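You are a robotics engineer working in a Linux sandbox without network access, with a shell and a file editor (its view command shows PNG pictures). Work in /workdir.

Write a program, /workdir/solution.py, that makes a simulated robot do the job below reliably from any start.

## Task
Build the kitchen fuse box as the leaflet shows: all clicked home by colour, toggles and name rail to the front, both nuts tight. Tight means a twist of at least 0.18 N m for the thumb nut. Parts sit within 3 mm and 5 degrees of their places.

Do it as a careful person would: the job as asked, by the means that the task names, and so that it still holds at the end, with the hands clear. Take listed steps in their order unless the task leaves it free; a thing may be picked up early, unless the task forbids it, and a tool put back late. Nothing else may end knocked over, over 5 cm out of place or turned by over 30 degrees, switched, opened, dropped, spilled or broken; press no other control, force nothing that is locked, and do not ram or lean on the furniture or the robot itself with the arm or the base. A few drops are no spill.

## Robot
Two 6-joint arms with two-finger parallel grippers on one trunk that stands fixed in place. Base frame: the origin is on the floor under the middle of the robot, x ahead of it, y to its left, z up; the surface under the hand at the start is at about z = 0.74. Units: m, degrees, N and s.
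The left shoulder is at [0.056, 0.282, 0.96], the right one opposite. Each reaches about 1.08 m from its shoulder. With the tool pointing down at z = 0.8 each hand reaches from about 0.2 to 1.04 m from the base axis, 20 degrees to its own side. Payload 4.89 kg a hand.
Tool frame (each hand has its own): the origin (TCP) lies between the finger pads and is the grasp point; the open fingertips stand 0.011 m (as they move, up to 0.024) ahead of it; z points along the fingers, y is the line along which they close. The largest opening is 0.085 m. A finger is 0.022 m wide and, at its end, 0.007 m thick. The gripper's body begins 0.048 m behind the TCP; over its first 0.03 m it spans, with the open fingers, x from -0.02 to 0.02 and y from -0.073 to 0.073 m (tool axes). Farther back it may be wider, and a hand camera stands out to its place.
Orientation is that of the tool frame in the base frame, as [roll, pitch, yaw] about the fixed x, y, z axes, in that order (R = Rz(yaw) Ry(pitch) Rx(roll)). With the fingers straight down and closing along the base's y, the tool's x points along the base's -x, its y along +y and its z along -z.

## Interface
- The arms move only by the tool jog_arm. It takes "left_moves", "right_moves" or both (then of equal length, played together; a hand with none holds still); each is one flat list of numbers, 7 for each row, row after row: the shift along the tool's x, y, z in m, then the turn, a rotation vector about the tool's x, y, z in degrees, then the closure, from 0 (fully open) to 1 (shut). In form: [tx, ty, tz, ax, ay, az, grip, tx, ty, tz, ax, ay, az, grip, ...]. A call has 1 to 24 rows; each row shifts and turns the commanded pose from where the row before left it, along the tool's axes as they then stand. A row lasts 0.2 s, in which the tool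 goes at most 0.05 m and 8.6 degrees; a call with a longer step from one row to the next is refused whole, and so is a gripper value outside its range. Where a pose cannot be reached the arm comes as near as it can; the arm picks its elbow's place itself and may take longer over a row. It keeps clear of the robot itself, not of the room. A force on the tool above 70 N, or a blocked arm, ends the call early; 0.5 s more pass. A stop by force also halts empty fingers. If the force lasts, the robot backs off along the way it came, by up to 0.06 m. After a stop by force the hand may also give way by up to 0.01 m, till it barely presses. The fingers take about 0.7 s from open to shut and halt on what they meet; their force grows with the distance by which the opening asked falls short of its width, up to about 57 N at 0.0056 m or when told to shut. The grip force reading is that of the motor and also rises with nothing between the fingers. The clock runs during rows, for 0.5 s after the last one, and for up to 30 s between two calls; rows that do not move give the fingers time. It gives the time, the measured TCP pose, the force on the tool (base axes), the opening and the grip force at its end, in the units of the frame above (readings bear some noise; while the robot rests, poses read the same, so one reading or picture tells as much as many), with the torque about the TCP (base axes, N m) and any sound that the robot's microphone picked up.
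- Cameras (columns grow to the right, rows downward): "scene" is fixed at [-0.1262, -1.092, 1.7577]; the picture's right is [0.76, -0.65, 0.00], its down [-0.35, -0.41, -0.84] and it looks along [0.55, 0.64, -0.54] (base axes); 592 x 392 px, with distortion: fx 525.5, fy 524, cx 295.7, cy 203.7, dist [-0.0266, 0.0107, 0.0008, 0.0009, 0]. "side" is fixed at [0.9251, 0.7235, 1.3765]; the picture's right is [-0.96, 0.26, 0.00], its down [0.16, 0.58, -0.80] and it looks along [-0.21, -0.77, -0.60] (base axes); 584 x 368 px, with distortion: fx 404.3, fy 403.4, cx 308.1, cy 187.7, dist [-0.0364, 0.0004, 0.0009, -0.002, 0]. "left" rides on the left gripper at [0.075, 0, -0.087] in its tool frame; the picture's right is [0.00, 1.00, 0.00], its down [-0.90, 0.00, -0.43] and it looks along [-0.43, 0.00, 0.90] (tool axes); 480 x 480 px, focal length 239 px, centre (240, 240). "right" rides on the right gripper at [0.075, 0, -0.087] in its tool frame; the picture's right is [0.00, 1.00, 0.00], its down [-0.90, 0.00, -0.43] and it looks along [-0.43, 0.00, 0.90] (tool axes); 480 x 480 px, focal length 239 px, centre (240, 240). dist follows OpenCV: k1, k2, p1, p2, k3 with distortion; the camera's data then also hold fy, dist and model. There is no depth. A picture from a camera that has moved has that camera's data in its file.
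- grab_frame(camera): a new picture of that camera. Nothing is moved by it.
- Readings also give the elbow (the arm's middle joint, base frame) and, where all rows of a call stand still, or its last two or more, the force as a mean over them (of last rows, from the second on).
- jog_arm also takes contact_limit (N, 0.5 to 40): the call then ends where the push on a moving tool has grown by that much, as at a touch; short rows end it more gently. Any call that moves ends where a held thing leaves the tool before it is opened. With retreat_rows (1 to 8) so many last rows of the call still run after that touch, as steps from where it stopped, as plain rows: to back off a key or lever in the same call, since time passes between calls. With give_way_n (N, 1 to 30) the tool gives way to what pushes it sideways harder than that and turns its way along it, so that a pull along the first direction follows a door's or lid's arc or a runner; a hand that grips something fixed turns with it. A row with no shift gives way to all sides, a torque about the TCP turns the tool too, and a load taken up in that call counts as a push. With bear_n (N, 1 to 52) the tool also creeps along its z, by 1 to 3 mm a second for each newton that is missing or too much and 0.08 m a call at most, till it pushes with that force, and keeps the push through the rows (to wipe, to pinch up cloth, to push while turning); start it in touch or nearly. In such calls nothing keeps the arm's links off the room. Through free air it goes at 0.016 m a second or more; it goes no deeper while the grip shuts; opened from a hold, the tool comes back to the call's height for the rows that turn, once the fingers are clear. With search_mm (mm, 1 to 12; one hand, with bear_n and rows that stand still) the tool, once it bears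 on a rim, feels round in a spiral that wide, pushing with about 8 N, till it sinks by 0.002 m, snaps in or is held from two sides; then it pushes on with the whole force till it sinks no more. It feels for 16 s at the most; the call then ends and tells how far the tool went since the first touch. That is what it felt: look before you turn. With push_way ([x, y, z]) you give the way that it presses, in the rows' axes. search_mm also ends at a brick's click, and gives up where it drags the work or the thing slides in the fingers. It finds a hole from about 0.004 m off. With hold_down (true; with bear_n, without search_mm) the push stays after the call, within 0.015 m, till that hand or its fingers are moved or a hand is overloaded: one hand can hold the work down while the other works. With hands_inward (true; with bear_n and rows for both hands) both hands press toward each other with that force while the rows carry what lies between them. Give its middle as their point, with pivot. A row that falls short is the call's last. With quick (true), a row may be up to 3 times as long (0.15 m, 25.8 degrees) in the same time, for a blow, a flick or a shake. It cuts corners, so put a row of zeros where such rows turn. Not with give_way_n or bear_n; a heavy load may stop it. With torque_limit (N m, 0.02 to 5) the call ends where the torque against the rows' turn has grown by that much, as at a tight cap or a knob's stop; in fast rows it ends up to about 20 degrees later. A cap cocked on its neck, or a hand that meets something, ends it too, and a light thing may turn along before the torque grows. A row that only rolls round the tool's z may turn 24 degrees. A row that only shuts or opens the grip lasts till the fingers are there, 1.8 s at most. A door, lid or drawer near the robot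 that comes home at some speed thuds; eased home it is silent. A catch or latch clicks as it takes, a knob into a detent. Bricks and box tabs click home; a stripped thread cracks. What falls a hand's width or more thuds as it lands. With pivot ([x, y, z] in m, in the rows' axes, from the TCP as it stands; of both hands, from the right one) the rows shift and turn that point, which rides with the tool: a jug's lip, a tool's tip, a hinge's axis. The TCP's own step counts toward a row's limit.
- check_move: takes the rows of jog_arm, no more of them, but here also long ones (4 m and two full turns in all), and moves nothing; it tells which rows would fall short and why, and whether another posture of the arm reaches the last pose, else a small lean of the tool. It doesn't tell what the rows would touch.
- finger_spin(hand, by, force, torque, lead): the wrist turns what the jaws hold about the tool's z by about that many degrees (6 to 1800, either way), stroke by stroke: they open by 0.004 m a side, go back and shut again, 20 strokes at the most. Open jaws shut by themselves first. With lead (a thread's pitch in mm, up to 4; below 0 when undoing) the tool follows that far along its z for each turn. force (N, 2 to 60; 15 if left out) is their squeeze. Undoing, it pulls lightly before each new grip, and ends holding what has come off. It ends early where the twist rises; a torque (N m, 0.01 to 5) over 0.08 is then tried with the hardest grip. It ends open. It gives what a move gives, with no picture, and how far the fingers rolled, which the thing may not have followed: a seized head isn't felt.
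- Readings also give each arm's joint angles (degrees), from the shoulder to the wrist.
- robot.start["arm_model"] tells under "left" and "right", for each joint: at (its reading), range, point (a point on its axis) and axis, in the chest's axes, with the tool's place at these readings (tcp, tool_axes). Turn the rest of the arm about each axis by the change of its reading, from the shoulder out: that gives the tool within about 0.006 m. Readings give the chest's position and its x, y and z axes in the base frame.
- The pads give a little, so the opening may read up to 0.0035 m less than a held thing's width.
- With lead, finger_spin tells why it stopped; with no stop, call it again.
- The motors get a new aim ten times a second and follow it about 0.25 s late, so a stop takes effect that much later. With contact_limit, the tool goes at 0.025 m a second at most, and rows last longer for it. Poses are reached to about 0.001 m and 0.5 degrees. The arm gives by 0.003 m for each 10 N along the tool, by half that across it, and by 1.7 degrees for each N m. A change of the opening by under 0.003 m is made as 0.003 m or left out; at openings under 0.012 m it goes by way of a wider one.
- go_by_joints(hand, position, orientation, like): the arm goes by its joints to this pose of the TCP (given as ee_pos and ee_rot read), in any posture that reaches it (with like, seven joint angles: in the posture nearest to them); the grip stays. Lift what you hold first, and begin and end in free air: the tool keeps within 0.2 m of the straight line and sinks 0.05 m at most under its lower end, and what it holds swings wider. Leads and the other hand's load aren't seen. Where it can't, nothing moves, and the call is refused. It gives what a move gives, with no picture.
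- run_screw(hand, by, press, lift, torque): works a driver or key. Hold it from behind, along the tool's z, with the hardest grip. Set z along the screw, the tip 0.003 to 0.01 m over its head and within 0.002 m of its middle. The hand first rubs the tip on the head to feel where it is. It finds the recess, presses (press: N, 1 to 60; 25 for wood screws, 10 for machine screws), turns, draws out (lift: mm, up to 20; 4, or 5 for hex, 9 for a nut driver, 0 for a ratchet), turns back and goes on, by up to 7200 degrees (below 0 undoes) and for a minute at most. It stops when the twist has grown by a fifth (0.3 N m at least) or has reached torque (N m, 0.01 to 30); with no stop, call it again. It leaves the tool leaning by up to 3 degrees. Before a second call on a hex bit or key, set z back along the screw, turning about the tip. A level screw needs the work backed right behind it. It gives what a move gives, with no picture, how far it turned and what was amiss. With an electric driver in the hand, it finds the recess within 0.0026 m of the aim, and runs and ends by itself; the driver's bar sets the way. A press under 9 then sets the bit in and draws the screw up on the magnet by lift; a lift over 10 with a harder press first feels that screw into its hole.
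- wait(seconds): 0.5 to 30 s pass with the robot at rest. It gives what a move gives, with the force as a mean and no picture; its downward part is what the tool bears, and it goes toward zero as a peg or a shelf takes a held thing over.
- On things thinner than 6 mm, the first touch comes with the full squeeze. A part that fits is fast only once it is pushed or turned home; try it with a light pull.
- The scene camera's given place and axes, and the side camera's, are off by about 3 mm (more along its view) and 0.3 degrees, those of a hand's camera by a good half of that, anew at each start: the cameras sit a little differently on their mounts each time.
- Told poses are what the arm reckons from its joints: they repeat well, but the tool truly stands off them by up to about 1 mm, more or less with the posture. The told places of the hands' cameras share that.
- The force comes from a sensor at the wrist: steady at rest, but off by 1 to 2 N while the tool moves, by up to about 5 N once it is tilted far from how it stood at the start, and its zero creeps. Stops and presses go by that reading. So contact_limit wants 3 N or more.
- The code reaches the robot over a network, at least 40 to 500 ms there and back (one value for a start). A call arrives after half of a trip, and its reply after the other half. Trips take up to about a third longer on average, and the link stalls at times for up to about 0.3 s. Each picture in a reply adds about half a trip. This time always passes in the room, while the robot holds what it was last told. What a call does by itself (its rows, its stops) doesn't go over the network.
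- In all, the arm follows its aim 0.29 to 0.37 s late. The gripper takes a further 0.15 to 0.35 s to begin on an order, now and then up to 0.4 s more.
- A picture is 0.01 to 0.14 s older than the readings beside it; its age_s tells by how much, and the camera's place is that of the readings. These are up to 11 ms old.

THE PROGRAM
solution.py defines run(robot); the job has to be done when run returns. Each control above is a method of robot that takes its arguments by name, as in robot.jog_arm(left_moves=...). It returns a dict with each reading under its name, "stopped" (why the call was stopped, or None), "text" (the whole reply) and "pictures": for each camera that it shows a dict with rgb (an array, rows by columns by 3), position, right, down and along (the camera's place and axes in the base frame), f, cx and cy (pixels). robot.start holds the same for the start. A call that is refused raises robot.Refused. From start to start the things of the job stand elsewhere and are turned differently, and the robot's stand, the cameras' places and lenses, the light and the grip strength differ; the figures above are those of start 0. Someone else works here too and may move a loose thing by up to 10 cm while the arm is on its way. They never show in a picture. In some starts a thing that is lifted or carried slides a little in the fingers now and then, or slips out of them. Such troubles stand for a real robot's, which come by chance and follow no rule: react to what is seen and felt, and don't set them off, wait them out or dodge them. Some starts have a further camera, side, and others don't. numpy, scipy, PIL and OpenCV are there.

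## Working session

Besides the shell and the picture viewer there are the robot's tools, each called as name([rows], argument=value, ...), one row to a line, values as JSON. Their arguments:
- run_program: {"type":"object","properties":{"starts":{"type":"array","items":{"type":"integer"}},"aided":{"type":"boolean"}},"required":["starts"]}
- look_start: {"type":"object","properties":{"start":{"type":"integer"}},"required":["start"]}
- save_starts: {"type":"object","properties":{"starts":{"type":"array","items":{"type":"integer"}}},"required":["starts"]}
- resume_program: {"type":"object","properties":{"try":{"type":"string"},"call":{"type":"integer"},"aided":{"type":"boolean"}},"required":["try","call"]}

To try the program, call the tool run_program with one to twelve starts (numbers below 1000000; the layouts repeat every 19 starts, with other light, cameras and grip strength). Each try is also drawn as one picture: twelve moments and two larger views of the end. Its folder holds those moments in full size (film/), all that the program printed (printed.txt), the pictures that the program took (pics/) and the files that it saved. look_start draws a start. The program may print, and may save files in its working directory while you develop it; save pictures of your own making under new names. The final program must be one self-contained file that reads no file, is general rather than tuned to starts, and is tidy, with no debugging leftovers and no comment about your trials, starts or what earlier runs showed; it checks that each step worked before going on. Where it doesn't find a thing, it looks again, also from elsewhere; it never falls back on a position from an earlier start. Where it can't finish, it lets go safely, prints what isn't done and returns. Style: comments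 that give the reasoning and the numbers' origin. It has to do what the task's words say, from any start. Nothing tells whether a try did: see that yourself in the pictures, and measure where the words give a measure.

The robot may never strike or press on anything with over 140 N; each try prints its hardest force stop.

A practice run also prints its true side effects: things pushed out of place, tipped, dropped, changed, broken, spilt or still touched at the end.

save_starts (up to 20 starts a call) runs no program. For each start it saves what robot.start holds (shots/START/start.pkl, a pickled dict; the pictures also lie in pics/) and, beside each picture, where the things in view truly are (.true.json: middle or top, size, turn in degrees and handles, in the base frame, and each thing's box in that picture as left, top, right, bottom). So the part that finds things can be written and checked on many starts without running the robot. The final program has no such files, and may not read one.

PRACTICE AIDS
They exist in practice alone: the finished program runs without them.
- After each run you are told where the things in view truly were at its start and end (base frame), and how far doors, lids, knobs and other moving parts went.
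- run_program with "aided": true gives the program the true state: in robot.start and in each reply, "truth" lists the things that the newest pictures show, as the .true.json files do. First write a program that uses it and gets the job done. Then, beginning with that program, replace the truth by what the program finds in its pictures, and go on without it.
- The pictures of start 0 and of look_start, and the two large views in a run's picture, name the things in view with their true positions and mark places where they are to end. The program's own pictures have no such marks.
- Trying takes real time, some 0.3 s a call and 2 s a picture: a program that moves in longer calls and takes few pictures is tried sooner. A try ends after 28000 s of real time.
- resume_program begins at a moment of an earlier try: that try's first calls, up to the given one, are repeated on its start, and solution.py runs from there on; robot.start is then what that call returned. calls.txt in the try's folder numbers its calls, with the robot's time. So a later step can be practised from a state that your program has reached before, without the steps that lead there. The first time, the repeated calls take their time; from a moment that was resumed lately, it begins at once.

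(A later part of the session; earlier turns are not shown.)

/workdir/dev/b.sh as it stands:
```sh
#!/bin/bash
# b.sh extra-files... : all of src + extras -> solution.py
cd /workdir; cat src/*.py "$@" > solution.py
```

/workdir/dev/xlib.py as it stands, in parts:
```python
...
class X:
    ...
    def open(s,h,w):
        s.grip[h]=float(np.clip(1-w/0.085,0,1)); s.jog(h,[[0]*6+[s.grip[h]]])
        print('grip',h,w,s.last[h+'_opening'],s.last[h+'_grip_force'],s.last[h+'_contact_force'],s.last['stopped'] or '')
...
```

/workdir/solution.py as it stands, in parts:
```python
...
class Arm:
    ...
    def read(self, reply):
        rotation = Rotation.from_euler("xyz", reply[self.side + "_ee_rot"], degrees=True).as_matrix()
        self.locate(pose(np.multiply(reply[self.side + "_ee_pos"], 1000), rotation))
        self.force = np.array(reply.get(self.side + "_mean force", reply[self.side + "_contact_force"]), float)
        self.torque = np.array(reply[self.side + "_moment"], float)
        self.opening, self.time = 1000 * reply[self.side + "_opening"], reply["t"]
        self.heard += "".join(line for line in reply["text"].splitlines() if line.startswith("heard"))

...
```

```bash
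cd /workdir/dev; cat toy.py mock.py | head -150
```

```text
# toy world with rendered pictures: runs the whole program offline to find logic errors. usage: toy.py layout seed droprate [first step] [last step]
from p1 import *
import traceback; R_=Rotation
G=data.LAST
class Toy(Mock):
    def __init__(s,L,seed,rate):
        super().__init__(L); s.rng=np.random.default_rng(seed); s.rate=rate
        _,job=setup(L,seed%2); s.things=job.world.parts; s.box=job.world.site; s.held=None; s.heard=''; s.spun=0; s.cpu=0; s.sunk=0
        s.start=dict(s.start); s.start['pictures']={h:s.shot(h) for h in s.T}
    def tool(s,h): return pose(s.T[h][0]*1000,s.T[h][1])
    def scene(s,wo=None): return [(WORKPLACE,s.box),(BASE.shape,s.box)]+[(p.kind.shape,p.frame) for p in s.things if p is not wo]
    def shot(s,h):
        t0=time.process_time(); cam=s.tool(h)@CAMERA; u=np.indices((480,480))[::-1].reshape(2,-1).T+0.5
        rays=unit(np.c_[(u-240)/239,np.ones(len(u))])@cam[:3,:3].T; im=np.zeros((len(u),3)); sc=s.scene()
        for i in range(0,len(u),20000):
            _,c,n,_=trace(sc,cam[:3,3],rays[i:i+20000]); im[i:i+20000]=shaded(c,n)*(1+0.08*n[:,:1]+0.04*n[:,1:2])
        im=cv2.GaussianBlur(im.reshape(480,480,3),(0,0),0.7)+s.rng.normal(0,3,(480,480,3)); s.cpu+=time.process_time()-t0
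        return dict(rgb=im.clip(0,255).astype(np.uint8),position=cam[:3,3]/1000,right=cam[:3,0],down=cam[:3,1],along=cam[:3,2],f=239.,cx=240.,cy=240.)
    def grab_frame(s,camera): s.t+=.4; return dict(pictures={camera:s.shot(camera)})
    def seat_of(s,p):
        for k,pl in STEPS:
            f=s.box@pose(pl)
            if k is p.kind and np.linalg.norm((f-p.frame)[:2,3])<3 and p.frame[2,2]>.99: return f
    def floor(s,p):
        f=s.seat_of(p)
        if f is not None: return p.frame[2,3]-f[2,3]-(max(0,7.9-s.spun/360) if p.kind is NUT else 0 if p.kind is COVER or getattr(p,'home',0) else 1.2)
        pts=apply(p.frame,p.kind.bulk.edge_points); return (pts[:,2]-ground_under(pts,[(Shape2,s.box)])).min()
    def fall(s,p):
        c=apply(p.frame,p.kind.centre)
        for i in range(200):
            r=p.kind.rests[s.rng.integers(p.kind is BUSBAR,len(p.kind.rests))] if p.kind is not COVER else p.kind.rests[0]
            f=pose((*(c[:2]+s.rng.normal(0,20+i,2)),MAT+50),turn(s.rng.uniform(0,360)*Z))@r; pts=apply(f,p.kind.bulk.edge_points); g=ground_under(pts,s.scene(p))
            if np.ptp(g)<1 and g.min()>MAT-12 and g.max()<MAT+1: break
        p.frame=shifted(f,(g-pts[:,2]).max()*Z); print('  fell',p.kind.name,(inverse(s.box)@p.frame)[:3,3],p.frame[2,:3])
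    def jog_arm(s,**k):
        h='left' if 'left_moves' in k else 'right'; rows=np.reshape(k[h+'_moves'],(-1,7)); stopped=None; heard=''; s.calls+=1; s.t+=.8; assert 1<=len(rows)<=24
        drop=s.rng.integers(len(rows)) if s.held and len(rows)>11 and not k.get('torque_limit') and s.rng.random()<s.rate else -1
        for i,r in enumerate(rows):
            assert np.linalg.norm(r[:3])<=.05 and (np.linalg.norm(r[3:6])<=8.6 or not r[:5].any() and abs(r[5])<=24) and 0<=r[6]<=1,r
            n=int(np.linalg.norm(r[:3])/.001)+1 if s.held and len(rows)<8 else 1; s.t+=max(.2,np.linalg.norm(r[:3])/.025*('contact_limit' in k))
            for _ in range(n):
                p,R=s.T[h]; s.T[h]=(p+R@r[:3]/n,R@R_.from_rotvec(r[3:6]/n,degrees=True).as_matrix())
                up=min(s.sunk,max(0,(R@r[:3])[2]/n)); s.sunk-=up; s.T[h]=(s.T[h][0]-up*Z,s.T[h][1])
                if s.held:
                    part,hold=s.held; part.frame=s.tool(h)@hold
                    if part.kind is NUT and s.seat_of(part) is not None and not r[:5].any():
                        s.spun+=r[5]
                        if s.spun>7.9*360 and k.get('torque_limit'): stopped='torque'
                    gap=s.floor(part) if len(rows)<8 else 1
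                    if gap<-0.01 and (R@r[:3])[2]<0:
                        if 'contact_limit' not in k and s.seat_of(part) is not None and part.kind not in (NUT,COVER): part.home=1; heard='heard: snap'; gap=min(0,s.floor(part))
                        s.T[h]=(s.T[h][0]-gap*Z/1000,s.T[h][1]); part.frame=s.tool(h)@hold
                        if 'contact_limit' in k: stopped='touch'; break
                        s.sunk-=gap/1000
            want=.085*(1-r[6])
            if i==drop: part=s.held[0]; s.held=None; s.fall(part); s.w[h]=0; stopped='left'; break
            if s.held and want>s.w[h]+.001:
                part=s.held[0]; s.held=None
                if s.seat_of(part) is None and s.floor(part)>4: print('  released at',(inverse(s.box)@part.frame)[:3,3],part.frame[2,:3]); s.fall(part)
                elif part.kind is not NUT and s.seat_of(part) is not None: part.frame=shifted(part.frame,-s.floor(part)*Z)
                elif part.kind is NUT and s.seat_of(part) is not None: part.frame=shifted(part.frame,-s.floor(part)*Z)
            if not s.held:
                if want<s.w[h]-.002 and r[6]==1:
                    for part in s.things:
                        q=apply(inverse(s.tool(h))@part.frame,SKIN(part.kind)); tip=reach_of_tips(20); q=q[(abs(q[:,0])<11)&(q[:,2]<tip-1)&(q[:,2]>tip-37)&(abs(q[:,1])<s.w[h]*500+.5)]
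                        if len(q) and s.w[h]>.05 or len(q) and np.ptp(q[:,1])>3:
                            for _ in range(2):
                                tip=reach_of_tips(min(85,np.ptp(q[:,1]))); q=apply(inverse(s.tool(h))@part.frame,SKIN(part.kind)); q=q[(abs(q[:,0])<11)&(q[:,2]<tip-1)&(q[:,2]>tip-37)&(abs(q[:,1])<s.w[h]*500+.5)]
                                if not len(q): break
                            if not len(q): continue
                            hold=shifted(inverse(s.tool(h))@part.frame,-(q[:,1].max()+q[:,1].min())/2*Y); a=np.abs(hold[1,:3]).argmax(); ax=hold[:3,a]*np.sign(hold[1,a])
                            if part.kind is not NUT: hold=turned(hold,np.degrees(np.cross(ax,Y)),15*Z)
                            s.held=(part,hold); want=np.ptp(q[:,1])/1000*(ax[1]>.995 or part.kind is NUT) or G['JOB'].width/1000
                            if part.kind is NUT and s.seat_of(part) is None: s.spun=0
                            break
                s.w[h]=want
            if stopped: break
        r=s.reply(); r.update(stopped=stopped,text=heard); s.sunk*=bool(s.held); r[h+'_contact_force']=[0,0,1900*s.sunk]
        if s.spun>7.9*360: r[h+'_moment']=[0,0,.45]
        return r
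    def finger_spin(s,hand,**k): s.spun=3000; s.held=None; s.w[hand]=.035; r=s.reply(); r['stopped']='twist'; r['text']='torque asked for'; return r
Shape2=Shape(FURNITURE[:2]); SKIN=functools.lru_cache(None)(lambda k:skin(k.solids+[box((900,950),(0,1),(0,1),'black')],1.5))
if __name__=='__main__':
    L,seed,rate=int(sys.argv[1]),int(sys.argv[2]),float(sys.argv[3]); toy=Toy(L,seed,rate)
    G['log']=lambda *a: print('%5.0f'%toy.t,*a,flush=True) if not a[0].startswith(('   press','   box','   held','   carry','   shut','   contact','   tighten','   put','   regrip')) else None
    if len(sys.argv)>4:
        G['STEPS']=[STEPS[i] for i in eval(sys.argv[4])]; G['log']=lambda *a: print('%5.0f'%toy.t,*a,flush=True)
    G['note']=lambda *a:None; G['find_mount']=lambda shot:CAMERA.copy()
    pick=Job.pick
    def pick2(self,m): G['JOB']=m; pick(self,m)
    Job.pick=pick2; t0=time.process_time()
    G['run'](toy); print('END t',toy.t,'cpu',time.process_time()-t0-toy.cpu)
"""Kinematic stand-in for the robot: no physics, blank pictures."""
import pickle,json,numpy as np
from scipy.spatial.transform import Rotation as R_
def truth_of(start):
    import glob
    out={}
    for f in glob.glob(f'/workdir/shots/{start}/pics/*.true.json'):
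        d=json.load(open(f)); d=d if isinstance(d,list) else d.get('things',d)
        for t in d: out[(t['name'],tuple(np.round(t['centre'],2)))]=t
    return list(out.values())
class Mock:
    class Refused(Exception): pass
    def __init__(s,start):
        s.start=pickle.load(open(f'/workdir/shots/{start}/start.pkl','rb')); s.start['truth']=truth_of(start); s.t=0; s.calls=0
        s.T={h:(np.array(s.start[h+'_ee_pos']),R_.from_euler('xyz',s.start[h+'_ee_rot'],degrees=True).as_matrix()) for h in('left','right')}
        s.w={'left':.085,'right':.085}
    def reply(s):
        r=dict(stopped=None,text='',t=s.t,truth=s.start['truth'])
        for h,(p,R) in s.T.items():
            r.update({h+'_ee_pos':p.round(4).tolist(),h+'_ee_rot':R_.from_matrix(R).as_euler('xyz',degrees=True).round(1).tolist(),h+'_contact_force':[0,0,0],h+'_moment':[0,0,0],h+'_opening':s.w[h]})
        return r
    def jog_arm(s,**k):
        s.calls+=1
        for h in s.T:
            rows=np.reshape(k.get(h+'_moves',[]),(-1,7)); assert len(rows)<=24
            for r in rows:
                assert np.linalg.norm(r[:3])<=.05 and (np.linalg.norm(r[3:6])<=8.6 or not r[:5].any() and abs(r[5])<=24) and 0<=r[6]<=1,r
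                p,R=s.T[h]; s.T[h]=(p+R@r[:3],R@R_.from_rotvec(r[3:6],degrees=True).as_matrix()); s.w[h]=.085*(1-r[6]); s.t+=.2
        s.t+=.8
        return s.reply()
    def grab_frame(s,camera):
        r=dict(text='',stopped=None,truth=s.start['truth']); r['pictures']={camera:s.start['pictures'][camera]}; s.t+=.4; return r
```

```bash
cd /workdir/dev; sed -i 's/if want<s.w\[h\]-.002 and r\[6\]==1:/if want<s.w[h]-.002 and (r[6]==1 or len(rows)==1):/' toy.py; export OMP_NUM_THREADS=1 OPENBLAS_NUM_THREADS=1; (timeout 560 python toy.py 7 2 0.2 "[0,9,10,11]" > ../tmp/toy2.txt 2>&1 &);  timeout 560 python toy.py 3 5 0.15 "[2,3,4,9,10,11]" > ../tmp/toy1.txt 2>&1; grep -E "STEP|TROUBLE|fell|ERROR|Not done|built|END|plan" ../tmp/toy1.txt ../tmp/toy2.txt -h | cut -c1-120
```

```text
    3 STEP earth leakage switch
   14  plan earth leakage switch right seat (0, 0) cost 13 tests 2/1702 room 6.0 6.0 zone 0 lean 0 0 w 45.0 61 55 tip [ 
  fell earth leakage switch [  17.7 -117.7   41. ] [ 0. -1.  0.]
   28 TROUBLE the earth leakage switch has left the fingers
   40  plan earth leakage switch right put (0, 0) cost 53 tests 2/226523 room 6.0 6.0 zone 1 lean 50 40 w 35.0 51 45 tip
   61  plan earth leakage switch right seat (0, 0) cost 18 tests 2/1794 room 6.0 6.0 zone 0 lean 0 0 w 45.0 61 55 tip [ 
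   94 STEP yellow breaker
   94  plan yellow breaker right seat (0, 0) cost 21 tests 47/842 room 6.0 6.0 zone 0 lean 0 0 w 45.0 61 55 tip [ 8.   0
  fell yellow breaker [241.6  43.2  41. ] [ 0. -1.  0.]
  106 TROUBLE the yellow breaker has left the fingers
  118  plan yellow breaker right put (0, 0) cost 65 tests 2/187983 room 6.0 6.0 zone 1 lean 50 40 w 17.0 33 27 tip [ 0. 
  141  plan yellow breaker right seat (0, 0) cost 26 tests 36/1257 room 6.0 6.0 zone 0 lean 0 0 w 45.0 61 55 tip [ 8.   
  173 STEP blue breaker
  173  plan blue breaker right seat (0, 0) cost 20 tests 48/842 room 6.0 6.0 zone 0 lean 0 0 w 45.0 61 55 tip [ 8.   0. 
  204 STEP busbar
  204  plan busbar right seat (0, 0) cost 30 tests 14/358 room 6.0 6.0 zone 0 lean 0 0 w 7.0 23 17 tip [ 8.  -9.5 15. ]
  231 STEP cover
  231  plan cover left seat (0, 0) cost 53 tests 4/448 room 6.0 3.8 zone 0 lean 0 0 w 16.0 32 21 tip [  0. -44.  64.]
  265 STEP thumb nut
  265  plan thumb nut left seat (0, 0) cost 31 tests 2/530 room 6.0 6.0 zone 0 lean 0 0 w 27.0 43 37 tip [-0.   0.   6.5
The fuse box is built.
END t 344.2085670152218 cpu 58.491048387
    3 STEP neutral bar
   21  plan neutral bar left put (0, 0) cost 138 tests 29/13354 room 2.9 2.9 zone 2 lean 20 20 w 22.0 38 32 tip [-4.4 -0
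   44  plan neutral bar left put (0, 0) cost 98 tests 2/254 room 1.6 2.0 zone 1 lean 40 50 w 70.0 85.0 80 tip [ 0.   1.6
   66  plan neutral bar left seat (0, 0) cost 22 tests 89/1876 room 6.0 4.6 zone 0 lean 0 0 w 14.0 30 24 tip [-0.   0.  
   94 STEP busbar
   94  plan busbar left seat (0, 0) cost 22 tests 4/236 room 6.0 6.0 zone 0 lean 0 0 w 7.0 23 17 tip [ 0.  -9.5 15. ]
  121 STEP cover
  121  plan cover left seat (0, 0) cost 19 tests 4/436 room 6.0 6.0 zone 0 lean 0 0 w 16.0 32 26 tip [  0. -44.  64.]
  149 STEP thumb nut
  149  plan thumb nut left seat (0, 0) cost 30 tests 2/242 room 6.0 6.0 zone 0 lean 0 0 w 27.0 43 37 tip [0.  0.  6.5]
The fuse box is built.
END t 227.10340070357992 cpu 21.426221098000006
```

```bash
cd /workdir; dev/b.sh dev/wrap.py && python -c "import ast;ast.parse(open('solution.py').read())"; rm -rf src_016; cp -r src src_016
```

```text
(no output)
```

run_program(starts=[248,250,252,254,255,256,257,260,261,263,264,265])

```text
start 248: the program ran to its end; ended at 893 s after 376 calls; force stops 0; side effects: none; picture: runs/016_start248/film.png
truly, at the start (base frame, m): fuse box cover middle [0.845, 0.327, 0.787], turned -90.0 degrees; earth leakage switch middle [0.685, -0.136, 0.769], turned -90.0 degrees; hob breaker middle [0.835, -0.28, 0.787], turned -90.0 degrees; appliance breaker middle [0.705, -0.22, 0.787], turned -90.0 degrees; appliance breaker middle [0.835, -0.14, 0.787], turned -90.0 degrees; socket breaker middle [0.705, -0.325, 0.787], turned -90.0 degrees; socket breaker middle [0.835, -0.21, 0.787], turned -90.0 degrees; light breaker middle [0.705, -0.272, 0.787], turned -90.0 degrees; neutral bar middle [0.899, -0.046, 0.758], turned -115.0 degrees; earth bar middle [0.948, 0.21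, 0.758], turned 90.0 degrees; comb busbar middle [0.676, 0.365, 0.774], turned -90.0 degrees; thumb nut middle [0.655, 0.24, 0.758], turned -90.0 degrees; thumb nut middle [0.734, 0.249, 0.758], turned -112.0 degrees
truly, at the end (base frame, m): fuse box cover middle [0.756, 0.049, 0.814], turned -90.0 degrees; earth leakage switch middle [0.755, 0.104, 0.814], turned -90.0 degrees; hob breaker middle [0.755, 0.077, 0.814], turned -90.0 degrees; appliance breaker middle [0.755, 0.041, 0.814], turned -90.0 degrees; appliance breaker middle [0.755, 0.059, 0.814], turned -90.0 degrees; socket breaker middle [0.755, 0.005, 0.814], turned -90.0 degrees; socket breaker middle [0.755, 0.023, 0.814], turned -90.0 degrees; light breaker middle [0.755, -0.013, 0.814], turned -90.0 degrees; neutral bar middle [0.814, 0.095, 0.788], turned -90.0 degrees; earth bar middle [0.814, 0.005, 0.788], turned -90.0 degrees; comb busbar middle [0.714, 0.05, 0.824], turned -90.0 degrees; thumb nut middle [0.755, -0.05, 0.845], turned -65.0 degrees; thumb nut middle [0.755, 0.15, 0.845], turned -128.0 degrees
The fuse box is built.

start 250: the program ran to its end; ended at 920 s after 402 calls; force stops 0; side effects: none; picture: runs/016_start250/film.png
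truly, at the start (base frame, m): fuse box cover middle [0.845, 0.227, 0.787], turned -90.0 degrees; earth leakage switch middle [0.705, -0.25, 0.787], turned -90.0 degrees; hob breaker middle [0.835, -0.38, 0.787], turned -90.0 degrees; appliance breaker middle [0.705, -0.32, 0.787], turned -90.0 degrees; appliance breaker middle [0.835, -0.24, 0.787], turned -90.0 degrees; socket breaker middle [0.705, -0.425, 0.787], turned -90.0 degrees; socket breaker middle [0.835, -0.31, 0.787], turned -90.0 degrees; light breaker middle [0.705, -0.372, 0.787], turned -90.0 degrees; neutral bar middle [0.945, -0.126, 0.758], turned 97.0 degrees; earth bar middle [0.906, 0.055, 0.758], turned 92.0 degrees; comb busbar middle [0.676, 0.265, 0.774], turned -90.0 degrees; thumb nut middle [0.655, 0.14, 0.758], turned -90.0 degrees; thumb nut middle [0.731, 0.136, 0.758], turned -122.0 degrees; fuse box base middle [0.755, -0.05, 0.8], turned -90.0 degrees; wiring board middle [0.785, -0.05, 0.756], turned -90.0 degrees
truly, at the end (base frame, m): fuse box cover middle [0.756, -0.051, 0.814], turned -90.0 degrees; earth leakage switch middle [0.755, 0.003, 0.814], turned -90.0 degrees; hob breaker middle [0.755, -0.024, 0.814], turned -90.0 degrees; appliance breaker middle [0.755, -0.06, 0.814], turned -90.0 degrees; appliance breaker middle [0.755, -0.042, 0.814], turned -90.0 degrees; socket breaker middle [0.755, -0.096, 0.814], turned -90.0 degrees; socket breaker middle [0.755, -0.078, 0.814], turned -90.0 degrees; light breaker middle [0.755, -0.114, 0.814], turned -90.0 degrees; neutral bar middle [0.814, -0.006, 0.788], turned -89.0 degrees; earth bar middle [0.814, -0.096, 0.788], turned -90.0 degrees; comb busbar middle [0.714, -0.051, 0.824], turned -90.0 degrees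; thumb nut middle [0.755, -0.151, 0.845], turned 171.0 degrees; thumb nut middle [0.755, 0.049, 0.845], turned -137.0 degrees
Trying again: the neutral bar has left the fingers
Trying again: the grey breaker has left the fingers
The fuse box is built.

start 252: the program ran to its end; ended at 978 s after 389 calls; force stops 0; side effects: none; picture: runs/016_start252/film.png
truly, at the start (base frame, m): fuse box cover middle [0.795, 0.377, 0.787], turned -90.0 degrees; earth leakage switch middle [0.844, 0.134, 0.769], turned -134.0 degrees; hob breaker middle [0.785, -0.23, 0.787], turned -90.0 degrees; appliance breaker middle [0.655, -0.17, 0.787], turned -90.0 degrees; appliance breaker middle [0.785, -0.09, 0.787], turned -90.0 degrees; socket breaker middle [0.655, -0.275, 0.787], turned -90.0 degrees; socket breaker middle [0.785, -0.16, 0.787], turned -90.0 degrees; light breaker middle [0.655, -0.222, 0.787], turned -90.0 degrees; neutral bar middle [0.868, 0.033, 0.758], turned 83.0 degrees; earth bar middle [0.903, 0.262, 0.758], turned 100.0 degrees; comb busbar middle [0.626, 0.415, 0.774], turned -90.0 degrees; thumb nut middle [0.605, 0.29, 0.758], turned -90.0 degrees; thumb nut middle [0.665, 0.29, 0.758], turned -90.0 degrees; fuse box base middle [0.705, 0.1, 0.8], turned -90.0 degrees; wiring board middle [0.735, 0.1, 0.756], turned -90.0 degrees
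truly, at the end (base frame, m): fuse box cover middle [0.705, 0.1, 0.814], turned -90.0 degrees; earth leakage switch middle [0.705, 0.154, 0.814], turned -90.0 degrees; hob breaker middle [0.705, 0.127, 0.814], turned -90.0 degrees; appliance breaker middle [0.705, 0.091, 0.814], turned -91.0 degrees; appliance breaker middle [0.705, 0.109, 0.814], turned -90.0 degrees; socket breaker middle [0.705, 0.055, 0.814], turned -90.0 degrees; socket breaker middle [0.705, 0.073, 0.814], turned -90.0 degrees; light breaker middle [0.705, 0.037, 0.814], turned -90.0 degrees; neutral bar middle [0.764, 0.145, 0.788], turned 90.0 degrees; earth bar middle [0.764, 0.055, 0.788], turned 90.0 degrees; comb busbar middle [0.664, 0.1, 0.824], turned -90.0 degrees; thumb nut middle [0.705, 0.0, 0.845], turned -157.0 degrees; thumb nut middle [0.705, 0.2, 0.845], turned -97.0 degrees
The fuse box is built.

start 254: the program ran to its end; ended at 942 s after 405 calls; force stops 0; side effects: none; picture: runs/016_start254/film.png
truly, at the start (base frame, m): fuse box cover middle [0.895, 0.377, 0.787], turned -90.0 degrees; earth leakage switch middle [0.78, -0.095, 0.769], turned -161.0 degrees; hob breaker middle [0.885, -0.23, 0.787], turned -90.0 degrees; appliance breaker middle [0.755, -0.17, 0.787], turned -90.0 degrees; appliance breaker middle [0.885, -0.09, 0.787], turned -90.0 degrees; socket breaker middle [0.755, -0.275, 0.787], turned -90.0 degrees; socket breaker middle [0.885, -0.16, 0.787], turned -90.0 degrees; light breaker middle [0.755, -0.222, 0.787], turned -90.0 degrees; neutral bar middle [0.974, 0.02, 0.758], turned 161.0 degrees; earth bar middle [0.959, 0.217, 0.758], turned 169.0 degrees; comb busbar middle [0.726, 0.415, 0.774], turned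 -90.0 degrees; thumb nut middle [0.705, 0.29, 0.758], turned -90.0 degrees; thumb nut middle [0.765, 0.29, 0.758], turned -90.0 degrees; fuse box base middle [0.805, 0.1, 0.8], turned -90.0 degrees; wiring board middle [0.835, 0.1, 0.756], turned -90.0 degrees
truly, at the end (base frame, m): fuse box cover middle [0.808, 0.099, 0.814], turned -90.0 degrees; earth leakage switch middle [0.806, 0.154, 0.814], turned -90.0 degrees; hob breaker middle [0.806, 0.127, 0.814], turned -90.0 degrees; appliance breaker middle [0.806, 0.091, 0.814], turned -90.0 degrees; appliance breaker middle [0.806, 0.109, 0.814], turned -90.0 degrees; socket breaker middle [0.806, 0.055, 0.814], turned -90.0 degrees; socket breaker middle [0.806, 0.073, 0.814], turned -90.0 degrees; light breaker middle [0.806, 0.037, 0.814], turned -90.0 degrees; neutral bar middle [0.865, 0.145, 0.788], turned 90.0 degrees; earth bar middle [0.865, 0.055, 0.788], turned 90.0 degrees; comb busbar middle [0.765, 0.1, 0.824], turned -90.0 degrees; thumb nut middle [0.806, 0.0, 0.845], turned -65.0 degrees; thumb nut middle [0.806, 0.2, 0.845], turned -99.0 degrees
Trying again: things round the earth bar are not as they were seen
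Trying again: things round the earth leakage switch are not as they were seen
The fuse box is built.

start 255: the program ran to its end; ended at 905 s after 380 calls; force stops 0; side effects: none; picture: runs/016_start255/film.png
truly, at the start (base frame, m): fuse box cover middle [0.795, 0.327, 0.787], turned -90.0 degrees; earth leakage switch middle [0.596, -0.113, 0.769], turned 109.0 degrees; hob breaker middle [0.785, -0.28, 0.787], turned -90.0 degrees; appliance breaker middle [0.655, -0.22, 0.787], turned -90.0 degrees; appliance breaker middle [0.785, -0.14, 0.787], turned -90.0 degrees; socket breaker middle [0.655, -0.325, 0.787], turned -90.0 degrees; socket breaker middle [0.785, -0.21, 0.787], turned -90.0 degrees; light breaker middle [0.655, -0.272, 0.787], turned -90.0 degrees; neutral bar middle [0.871, -0.111, 0.758], turned 48.0 degrees; earth bar middle [0.824, 0.074, 0.758], turned 83.0 degrees; comb busbar middle [0.626, 0.365, 0.774], turned -90.0 degrees; thumb nut middle [0.605, 0.24, 0.758], turned -90.0 degrees; thumb nut middle [0.665, 0.24, 0.758], turned -90.0 degrees; fuse box base middle [0.705, 0.05, 0.8], turned -90.0 degrees; wiring board middle [0.735, 0.05, 0.756], turned -90.0 degrees
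truly, at the end (base frame, m): fuse box cover middle [0.705, 0.051, 0.814], turned -90.0 degrees; earth leakage switch middle [0.705, 0.104, 0.814], turned -90.0 degrees; hob breaker middle [0.705, 0.077, 0.814], turned -90.0 degrees; appliance breaker middle [0.705, 0.041, 0.814], turned -90.0 degrees; appliance breaker middle [0.705, 0.059, 0.814], turned -90.0 degrees; socket breaker middle [0.705, 0.005, 0.814], turned -90.0 degrees; socket breaker middle [0.705, 0.023, 0.814], turned -90.0 degrees; light breaker middle [0.705, -0.013, 0.814], turned -90.0 degrees; neutral bar middle [0.764, 0.095, 0.788], turned -90.0 degrees; earth bar middle [0.764, 0.005, 0.788], turned -90.0 degrees; comb busbar middle [0.665, 0.05, 0.824], turned -90.0 degrees; thumb nut middle [0.705, -0.05, 0.845], turned -161.0 degrees; thumb nut middle [0.705, 0.15, 0.845], turned -116.0 degrees
The fuse box is built.

start 256: the program ran to its end; ended at 807 s after 373 calls; force stops 0; side effects: none; picture: runs/016_start256/film.png
truly, at the start (base frame, m): fuse box cover middle [0.945, 0.177, 0.787], turned -90.0 degrees; earth leakage switch middle [0.747, -0.269, 0.769], turned 84.0 degrees; hob breaker middle [0.935, -0.43, 0.787], turned -90.0 degrees; appliance breaker middle [0.805, -0.37, 0.787], turned -90.0 degrees; appliance breaker middle [0.935, -0.29, 0.787], turned -90.0 degrees; socket breaker middle [0.805, -0.475, 0.787], turned -90.0 degrees; socket breaker middle [0.935, -0.36, 0.787], turned -90.0 degrees; light breaker middle [0.805, -0.422, 0.787], turned -90.0 degrees; neutral bar middle [0.989, -0.259, 0.758], turned -2.0 degrees; earth bar middle [1.044, -0.067, 0.758], turned 118.0 degrees; comb busbar middle [0.776, 0.215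, 0.774], turned -90.0 degrees; thumb nut middle [0.755, 0.09, 0.758], turned -90.0 degrees; thumb nut middle [0.815, 0.09, 0.758], turned -90.0 degrees
truly, at the end (base frame, m): fuse box cover middle [0.855, -0.098, 0.814], turned -90.0 degrees; earth leakage switch middle [0.856, -0.046, 0.814], turned -89.0 degrees; hob breaker middle [0.856, -0.073, 0.814], turned -90.0 degrees; appliance breaker middle [0.856, -0.109, 0.814], turned -90.0 degrees; appliance breaker middle [0.856, -0.091, 0.814], turned -90.0 degrees; socket breaker middle [0.856, -0.145, 0.814], turned -90.0 degrees; socket breaker middle [0.856, -0.127, 0.814], turned -90.0 degrees; light breaker middle [0.856, -0.163, 0.814], turned -90.0 degrees; neutral bar middle [0.915, -0.055, 0.788], turned 90.0 degrees; earth bar middle [0.915, -0.145, 0.788], turned 90.0 degrees; comb busbar middle [0.816, -0.1, 0.824], turned -90.0 degrees; thumb nut middle [0.856, -0.2, 0.845], turned -126.0 degrees; thumb nut middle [0.856, 0.0, 0.845], turned -105.0 degrees
The fuse box is built.

start 257: the program ran to its end; ended at 929 s after 366 calls; force stops 0; side effects: none; picture: runs/016_start257/film.png
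truly, at the start (base frame, m): fuse box cover middle [0.745, 0.327, 0.787], turned -90.0 degrees; earth leakage switch middle [0.602, -0.145, 0.769], turned 38.0 degrees; hob breaker middle [0.735, -0.28, 0.787], turned -90.0 degrees; appliance breaker middle [0.605, -0.22, 0.787], turned -90.0 degrees; appliance breaker middle [0.735, -0.14, 0.787], turned -90.0 degrees; socket breaker middle [0.605, -0.325, 0.787], turned -90.0 degrees; socket breaker middle [0.735, -0.21, 0.787], turned -90.0 degrees; light breaker middle [0.605, -0.272, 0.787], turned -90.0 degrees; neutral bar middle [0.832, -0.031, 0.758], turned 55.0 degrees; earth bar middle [0.83, 0.072, 0.758], turned -9.0 degrees; comb busbar middle [0.576, 0.365, 0.774], turned -90.0 degrees; thumb nut middle [0.555, 0.24, 0.758], turned -90.0 degrees; thumb nut middle [0.615, 0.24, 0.758], turned -90.0 degrees; fuse box base middle [0.655, 0.05, 0.8], turned -90.0 degrees; wiring board middle [0.685, 0.05, 0.756], turned -90.0 degrees
truly, at the end (base frame, m): fuse box cover middle [0.653, 0.047, 0.814], turned -90.0 degrees; earth leakage switch middle [0.654, 0.103, 0.814], turned -90.0 degrees; hob breaker middle [0.654, 0.076, 0.814], turned -90.0 degrees; appliance breaker middle [0.654, 0.04, 0.814], turned -90.0 degrees; appliance breaker middle [0.654, 0.058, 0.814], turned -90.0 degrees; socket breaker middle [0.654, 0.004, 0.814], turned -91.0 degrees; socket breaker middle [0.654, 0.022, 0.814], turned -90.0 degrees; light breaker middle [0.654, -0.014, 0.814], turned -90.0 degrees; neutral bar middle [0.713, 0.094, 0.788], turned -89.0 degrees; earth bar middle [0.713, 0.004, 0.788], turned -90.0 degrees; comb busbar middle [0.613, 0.049, 0.824], turned -90.0 degrees; thumb nut middle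 [0.654, -0.051, 0.845], turned -175.0 degrees; thumb nut middle [0.654, 0.149, 0.845], turned -107.0 degrees
Trying again: things round the earth leakage switch are not as they were seen
The fuse box is built.

start 260: the program ran to its end; ended at 983 s after 383 calls; force stops 0; side effects: none; picture: runs/016_start260/film.png
truly, at the start (base frame, m): fuse box cover middle [0.895, 0.277, 0.787], turned -90.0 degrees; earth leakage switch middle [0.755, -0.2, 0.787], turned -90.0 degrees; hob breaker middle [0.885, -0.33, 0.787], turned -90.0 degrees; appliance breaker middle [0.755, -0.27, 0.787], turned -90.0 degrees; appliance breaker middle [0.885, -0.19, 0.787], turned -90.0 degrees; socket breaker middle [0.755, -0.375, 0.787], turned -90.0 degrees; socket breaker middle [0.885, -0.26, 0.787], turned -90.0 degrees; light breaker middle [0.755, -0.322, 0.787], turned -90.0 degrees; neutral bar middle [0.957, -0.032, 0.758], turned 19.0 degrees; earth bar middle [0.952, 0.091, 0.758], turned 87.0 degrees; comb busbar middle [0.726, 0.315, 0.774], turned -90.0 degrees; thumb nut middle [0.705, 0.19, 0.758], turned -90.0 degrees; thumb nut middle [0.765, 0.174, 0.758], turned -74.0 degrees; fuse box base middle [0.805, 0.0, 0.8], turned -90.0 degrees; wiring board middle [0.835, 0.0, 0.756], turned -90.0 degrees
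truly, at the end (base frame, m): fuse box cover middle [0.807, -0.002, 0.814], turned -90.0 degrees; earth leakage switch middle [0.806, 0.053, 0.814], turned -90.0 degrees; hob breaker middle [0.806, 0.026, 0.814], turned -90.0 degrees; appliance breaker middle [0.806, -0.01, 0.814], turned -90.0 degrees; appliance breaker middle [0.806, 0.008, 0.814], turned -90.0 degrees; socket breaker middle [0.806, -0.046, 0.814], turned -90.0 degrees; socket breaker middle [0.806, -0.028, 0.814], turned -90.0 degrees; light breaker middle [0.806, -0.064, 0.814], turned -90.0 degrees; neutral bar middle [0.865, 0.044, 0.788], turned 90.0 degrees; earth bar middle [0.865, -0.046, 0.788], turned 90.0 degrees; comb busbar middle [0.765, -0.001, 0.824], turned -90.0 degrees; thumb nut middle [0.806, -0.101, 0.845], turned -150.0 degrees; thumb nut middle [0.806, 0.099, 0.845], turned -76.0 degrees
The fuse box is built.

start 261: the program ran to its end; ended at 1038 s after 374 calls; force stops 0; side effects: none; picture: runs/016_start261/film.png
truly, at the start (base frame, m): fuse box cover middle [0.795, 0.327, 0.787], turned -90.0 degrees; earth leakage switch middle [0.879, -0.266, 0.769], turned -83.0 degrees; hob breaker middle [0.785, -0.28, 0.787], turned -90.0 degrees; appliance breaker middle [0.655, -0.22, 0.787], turned -90.0 degrees; appliance breaker middle [0.785, -0.14, 0.787], turned -90.0 degrees; socket breaker middle [0.655, -0.325, 0.787], turned -90.0 degrees; socket breaker middle [0.785, -0.21, 0.787], turned -90.0 degrees; light breaker middle [0.655, -0.272, 0.787], turned -90.0 degrees; neutral bar middle [0.867, -0.146, 0.758], turned 119.0 degrees; earth bar middle [0.838, 0.104, 0.758], turned -111.0 degrees; comb busbar middle [0.626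, 0.365, 0.774], turned -90.0 degrees; thumb nut middle [0.605, 0.24, 0.758], turned -90.0 degrees; thumb nut middle [0.665, 0.24, 0.758], turned -90.0 degrees; fuse box base middle [0.705, 0.05, 0.8], turned -90.0 degrees; wiring board middle [0.735, 0.05, 0.756], turned -90.0 degrees
truly, at the end (base frame, m): fuse box cover middle [0.706, 0.047, 0.814], turned -90.0 degrees; earth leakage switch middle [0.705, 0.103, 0.814], turned -89.0 degrees; hob breaker middle [0.705, 0.076, 0.814], turned -90.0 degrees; appliance breaker middle [0.705, 0.04, 0.814], turned -90.0 degrees; appliance breaker middle [0.705, 0.058, 0.814], turned -90.0 degrees; socket breaker middle [0.705, 0.004, 0.814], turned -90.0 degrees; socket breaker middle [0.705, 0.022, 0.814], turned -90.0 degrees; light breaker middle [0.705, -0.014, 0.814], turned -90.0 degrees; neutral bar middle [0.764, 0.094, 0.788], turned -90.0 degrees; earth bar middle [0.764, 0.004, 0.788], turned 90.0 degrees; comb busbar middle [0.664, 0.048, 0.824], turned -90.0 degrees; thumb nut middle [0.705, -0.051, 0.845], turned -162.0 degrees
The fuse box is built.

start 263: the program ran to its end; ended at 816 s after 374 calls; force stops 0; side effects: none; picture: runs/016_start263/film.png
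truly, at the start (base frame, m): fuse box cover middle [0.745, 0.227, 0.787], turned -90.0 degrees; earth leakage switch middle [0.513, 0.019, 0.769], turned -175.0 degrees; hob breaker middle [0.735, -0.38, 0.787], turned -90.0 degrees; appliance breaker middle [0.605, -0.32, 0.787], turned -90.0 degrees; appliance breaker middle [0.735, -0.24, 0.787], turned -90.0 degrees; socket breaker middle [0.605, -0.425, 0.787], turned -90.0 degrees; socket breaker middle [0.735, -0.31, 0.787], turned -90.0 degrees; light breaker middle [0.605, -0.372, 0.787], turned -90.0 degrees; neutral bar middle [0.785, -0.143, 0.758], turned -82.0 degrees; earth bar middle [0.816, -0.008, 0.758], turned -141.0 degrees; comb busbar middle [0.576, 0.265, 0.774], turned -90.0 degrees; thumb nut middle [0.555, 0.14, 0.758], turned -90.0 degrees; thumb nut middle [0.615, 0.14, 0.758], turned -90.0 degrees; fuse box base middle [0.655, -0.05, 0.8], turned -90.0 degrees; wiring board middle [0.685, -0.05, 0.756], turned -90.0 degrees
truly, at the end (base frame, m): fuse box cover middle [0.658, -0.051, 0.814], turned -90.0 degrees; earth leakage switch middle [0.657, 0.003, 0.814], turned -90.0 degrees; hob breaker middle [0.656, -0.024, 0.814], turned -90.0 degrees; appliance breaker middle [0.656, -0.06, 0.814], turned -90.0 degrees; appliance breaker middle [0.656, -0.042, 0.814], turned -90.0 degrees; socket breaker middle [0.656, -0.096, 0.814], turned -91.0 degrees; socket breaker middle [0.656, -0.078, 0.814], turned -90.0 degrees; light breaker middle [0.656, -0.114, 0.814], turned -90.0 degrees; neutral bar middle [0.716, -0.006, 0.788], turned -90.0 degrees; earth bar middle [0.715, -0.096, 0.788], turned 90.0 degrees; comb busbar middle [0.616, -0.052, 0.824], turned -90.0 degrees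; thumb nut middle [0.657, 0.049, 0.845], turned -114.0 degrees; thumb nut middle [0.656, -0.151, 0.845], turned -145.0 degrees
The fuse box is built.

start 264: the program ran to its end; ended at 1077 s after 425 calls; force stops 0; side effects: none; picture: runs/016_start264/film.png
truly, at the start (base frame, m): fuse box cover middle [0.845, 0.277, 0.787], turned -90.0 degrees; earth leakage switch middle [0.664, -0.177, 0.769], turned 130.0 degrees; hob breaker middle [0.835, -0.33, 0.787], turned -90.0 degrees; appliance breaker middle [0.705, -0.27, 0.787], turned -90.0 degrees; appliance breaker middle [0.835, -0.19, 0.787], turned -90.0 degrees; socket breaker middle [0.705, -0.375, 0.787], turned -90.0 degrees; socket breaker middle [0.835, -0.26, 0.787], turned -90.0 degrees; light breaker middle [0.705, -0.322, 0.787], turned -90.0 degrees; neutral bar middle [0.921, -0.123, 0.758], turned 65.0 degrees; earth bar middle [0.952, 0.13, 0.758], turned -90.0 degrees; comb busbar middle [0.676, 0.315, 0.774], turned -90.0 degrees; thumb nut middle [0.655, 0.19, 0.758], turned -90.0 degrees; thumb nut middle [0.715, 0.19, 0.758], turned -90.0 degrees; fuse box base middle [0.755, 0.0, 0.8], turned -90.0 degrees; wiring board middle [0.785, 0.0, 0.756], turned -90.0 degrees
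truly, at the end (base frame, m): fuse box cover middle [0.753, 0.001, 0.814], turned -92.0 degrees; earth leakage switch middle [0.753, 0.055, 0.814], turned -92.0 degrees; hob breaker middle [0.752, 0.028, 0.814], turned -92.0 degrees; appliance breaker middle [0.751, -0.008, 0.814], turned -91.0 degrees; appliance breaker middle [0.752, 0.01, 0.814], turned -92.0 degrees; socket breaker middle [0.751, -0.026, 0.814], turned -92.0 degrees; socket breaker middle [0.75, -0.044, 0.814], turned -92.0 degrees; light breaker middle [0.75, -0.062, 0.814], turned -92.0 degrees; neutral bar middle [0.812, 0.044, 0.788], turned -92.0 degrees; earth bar middle [0.809, -0.046, 0.788], turned -92.0 degrees; comb busbar middle [0.711, 0.002, 0.824], turned -92.0 degrees; thumb nut middle [0.749, -0.099, 0.845], turned -73.0 degrees; thumb nut middle [0.754, 0.101, 0.845], turned -98.0 degrees
Trying again: the earth bar has left the fingers
Trying again: the grey breaker has left the fingers
The fuse box is built.

start 265: the program ran to its end; ended at 1110 s after 455 calls; force stops 1, the hardest at 70 N; side effects: none; picture: runs/016_start265/film.png
truly, at the start (base frame, m): fuse box cover middle [0.945, 0.227, 0.787], turned -90.0 degrees; earth leakage switch middle [0.818, -0.25, 0.769], turned 176.0 degrees; hob breaker middle [0.935, -0.38, 0.787], turned -90.0 degrees; appliance breaker middle [0.805, -0.32, 0.787], turned -90.0 degrees; appliance breaker middle [0.935, -0.24, 0.787], turned -90.0 degrees; socket breaker middle [0.805, -0.425, 0.787], turned -90.0 degrees; socket breaker middle [0.935, -0.31, 0.787], turned -90.0 degrees; light breaker middle [0.805, -0.372, 0.787], turned -90.0 degrees; neutral bar middle [1.017, -0.064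, 0.758], turned -172.0 degrees; earth bar middle [1.037, 0.027, 0.758], turned -82.0 degrees; comb busbar middle [0.776, 0.265, 0.774], turned -90.0 degrees; thumb nut middle [0.755, 0.14, 0.758], turned -90.0 degrees; thumb nut middle [0.829, 0.139, 0.758], turned 36.0 degrees
truly, at the end (base frame, m): fuse box cover middle [0.846, -0.057, 0.814], turned -94.0 degrees; earth leakage switch middle [0.85, -0.001, 0.814], turned -94.0 degrees; hob breaker middle [0.848, -0.028, 0.814], turned -94.0 degrees; appliance breaker middle [0.846, -0.064, 0.814], turned -94.0 degrees; appliance breaker middle [0.847, -0.046, 0.814], turned -93.0 degrees; socket breaker middle [0.845, -0.082, 0.814], turned -93.0 degrees; socket breaker middle [0.844, -0.1, 0.814], turned -93.0 degrees; light breaker middle [0.843, -0.118, 0.814], turned -93.0 degrees; neutral bar middle [0.908, -0.013, 0.788], turned -94.0 degrees; earth bar middle [0.903, -0.103, 0.788], turned -93.0 degrees; comb busbar middle [0.805, -0.052, 0.824], turned -93.0 degrees; thumb nut middle [0.841, -0.155, 0.845], turned -129.0 degrees; thumb nut middle [0.852, 0.045, 0.845], turned -1.0 degrees
Trying again: the neutral bar has left the fingers
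Trying again: the right hand was stopped on its way: stopped in row 5 (right hand): the force on the tool passed its limit at 70 N (the readings are from after the stop); the commanded pose is now the measured one
Trying again: the grey breaker has left the fingers
The fuse box is built.
```

```bash
cd /workdir && ls && wc -l src/* && ls tries 2>/dev/null | tail -30; cat dev/lg.sh; cat dev/b.sh
```

```text
dev
pics
runs
shots
solution.py
src
src_013
src_016
start0
tmp
   135 src/a_geom.py
   173 src/b_parts.py
   149 src/c_arm.py
   281 src/d_motion.py
   498 src/e_vision.py
   189 src/f_plan.py
   254 src/g_world.py
   487 src/h_job.py
  2166 total
#!/bin/bash
# lg.sh run [from-t] [to-t] [grep -v pattern]
sed '/Traceback/,$d' /workdir/runs/$1/log.txt | awk -v a=${2:-0} -v b=${3:-9999} '$1>=a && $1<=b' | grep -Ev "${4:-XXXX}" | sed -E 's/ +/ /g; s/\[ /[/g; s/ \]/]/g; s/^ //; s/\.[0-9] c[0-9]+//; s/-0\.([] ])/0\1/g; s/([0-9])\.([] ])/\1\2/g; s/(\.[0-9])[0-9]([] ][^a-z0-9]|\])/\1\2/g; s/stopped in row//; s/; the commanded pose is now the measured one//' | cut -c1-170
#!/bin/bash
# b.sh extra-files... : all of src + extras -> solution.py
cd /workdir; cat src/*.py "$@" > solution.py
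```

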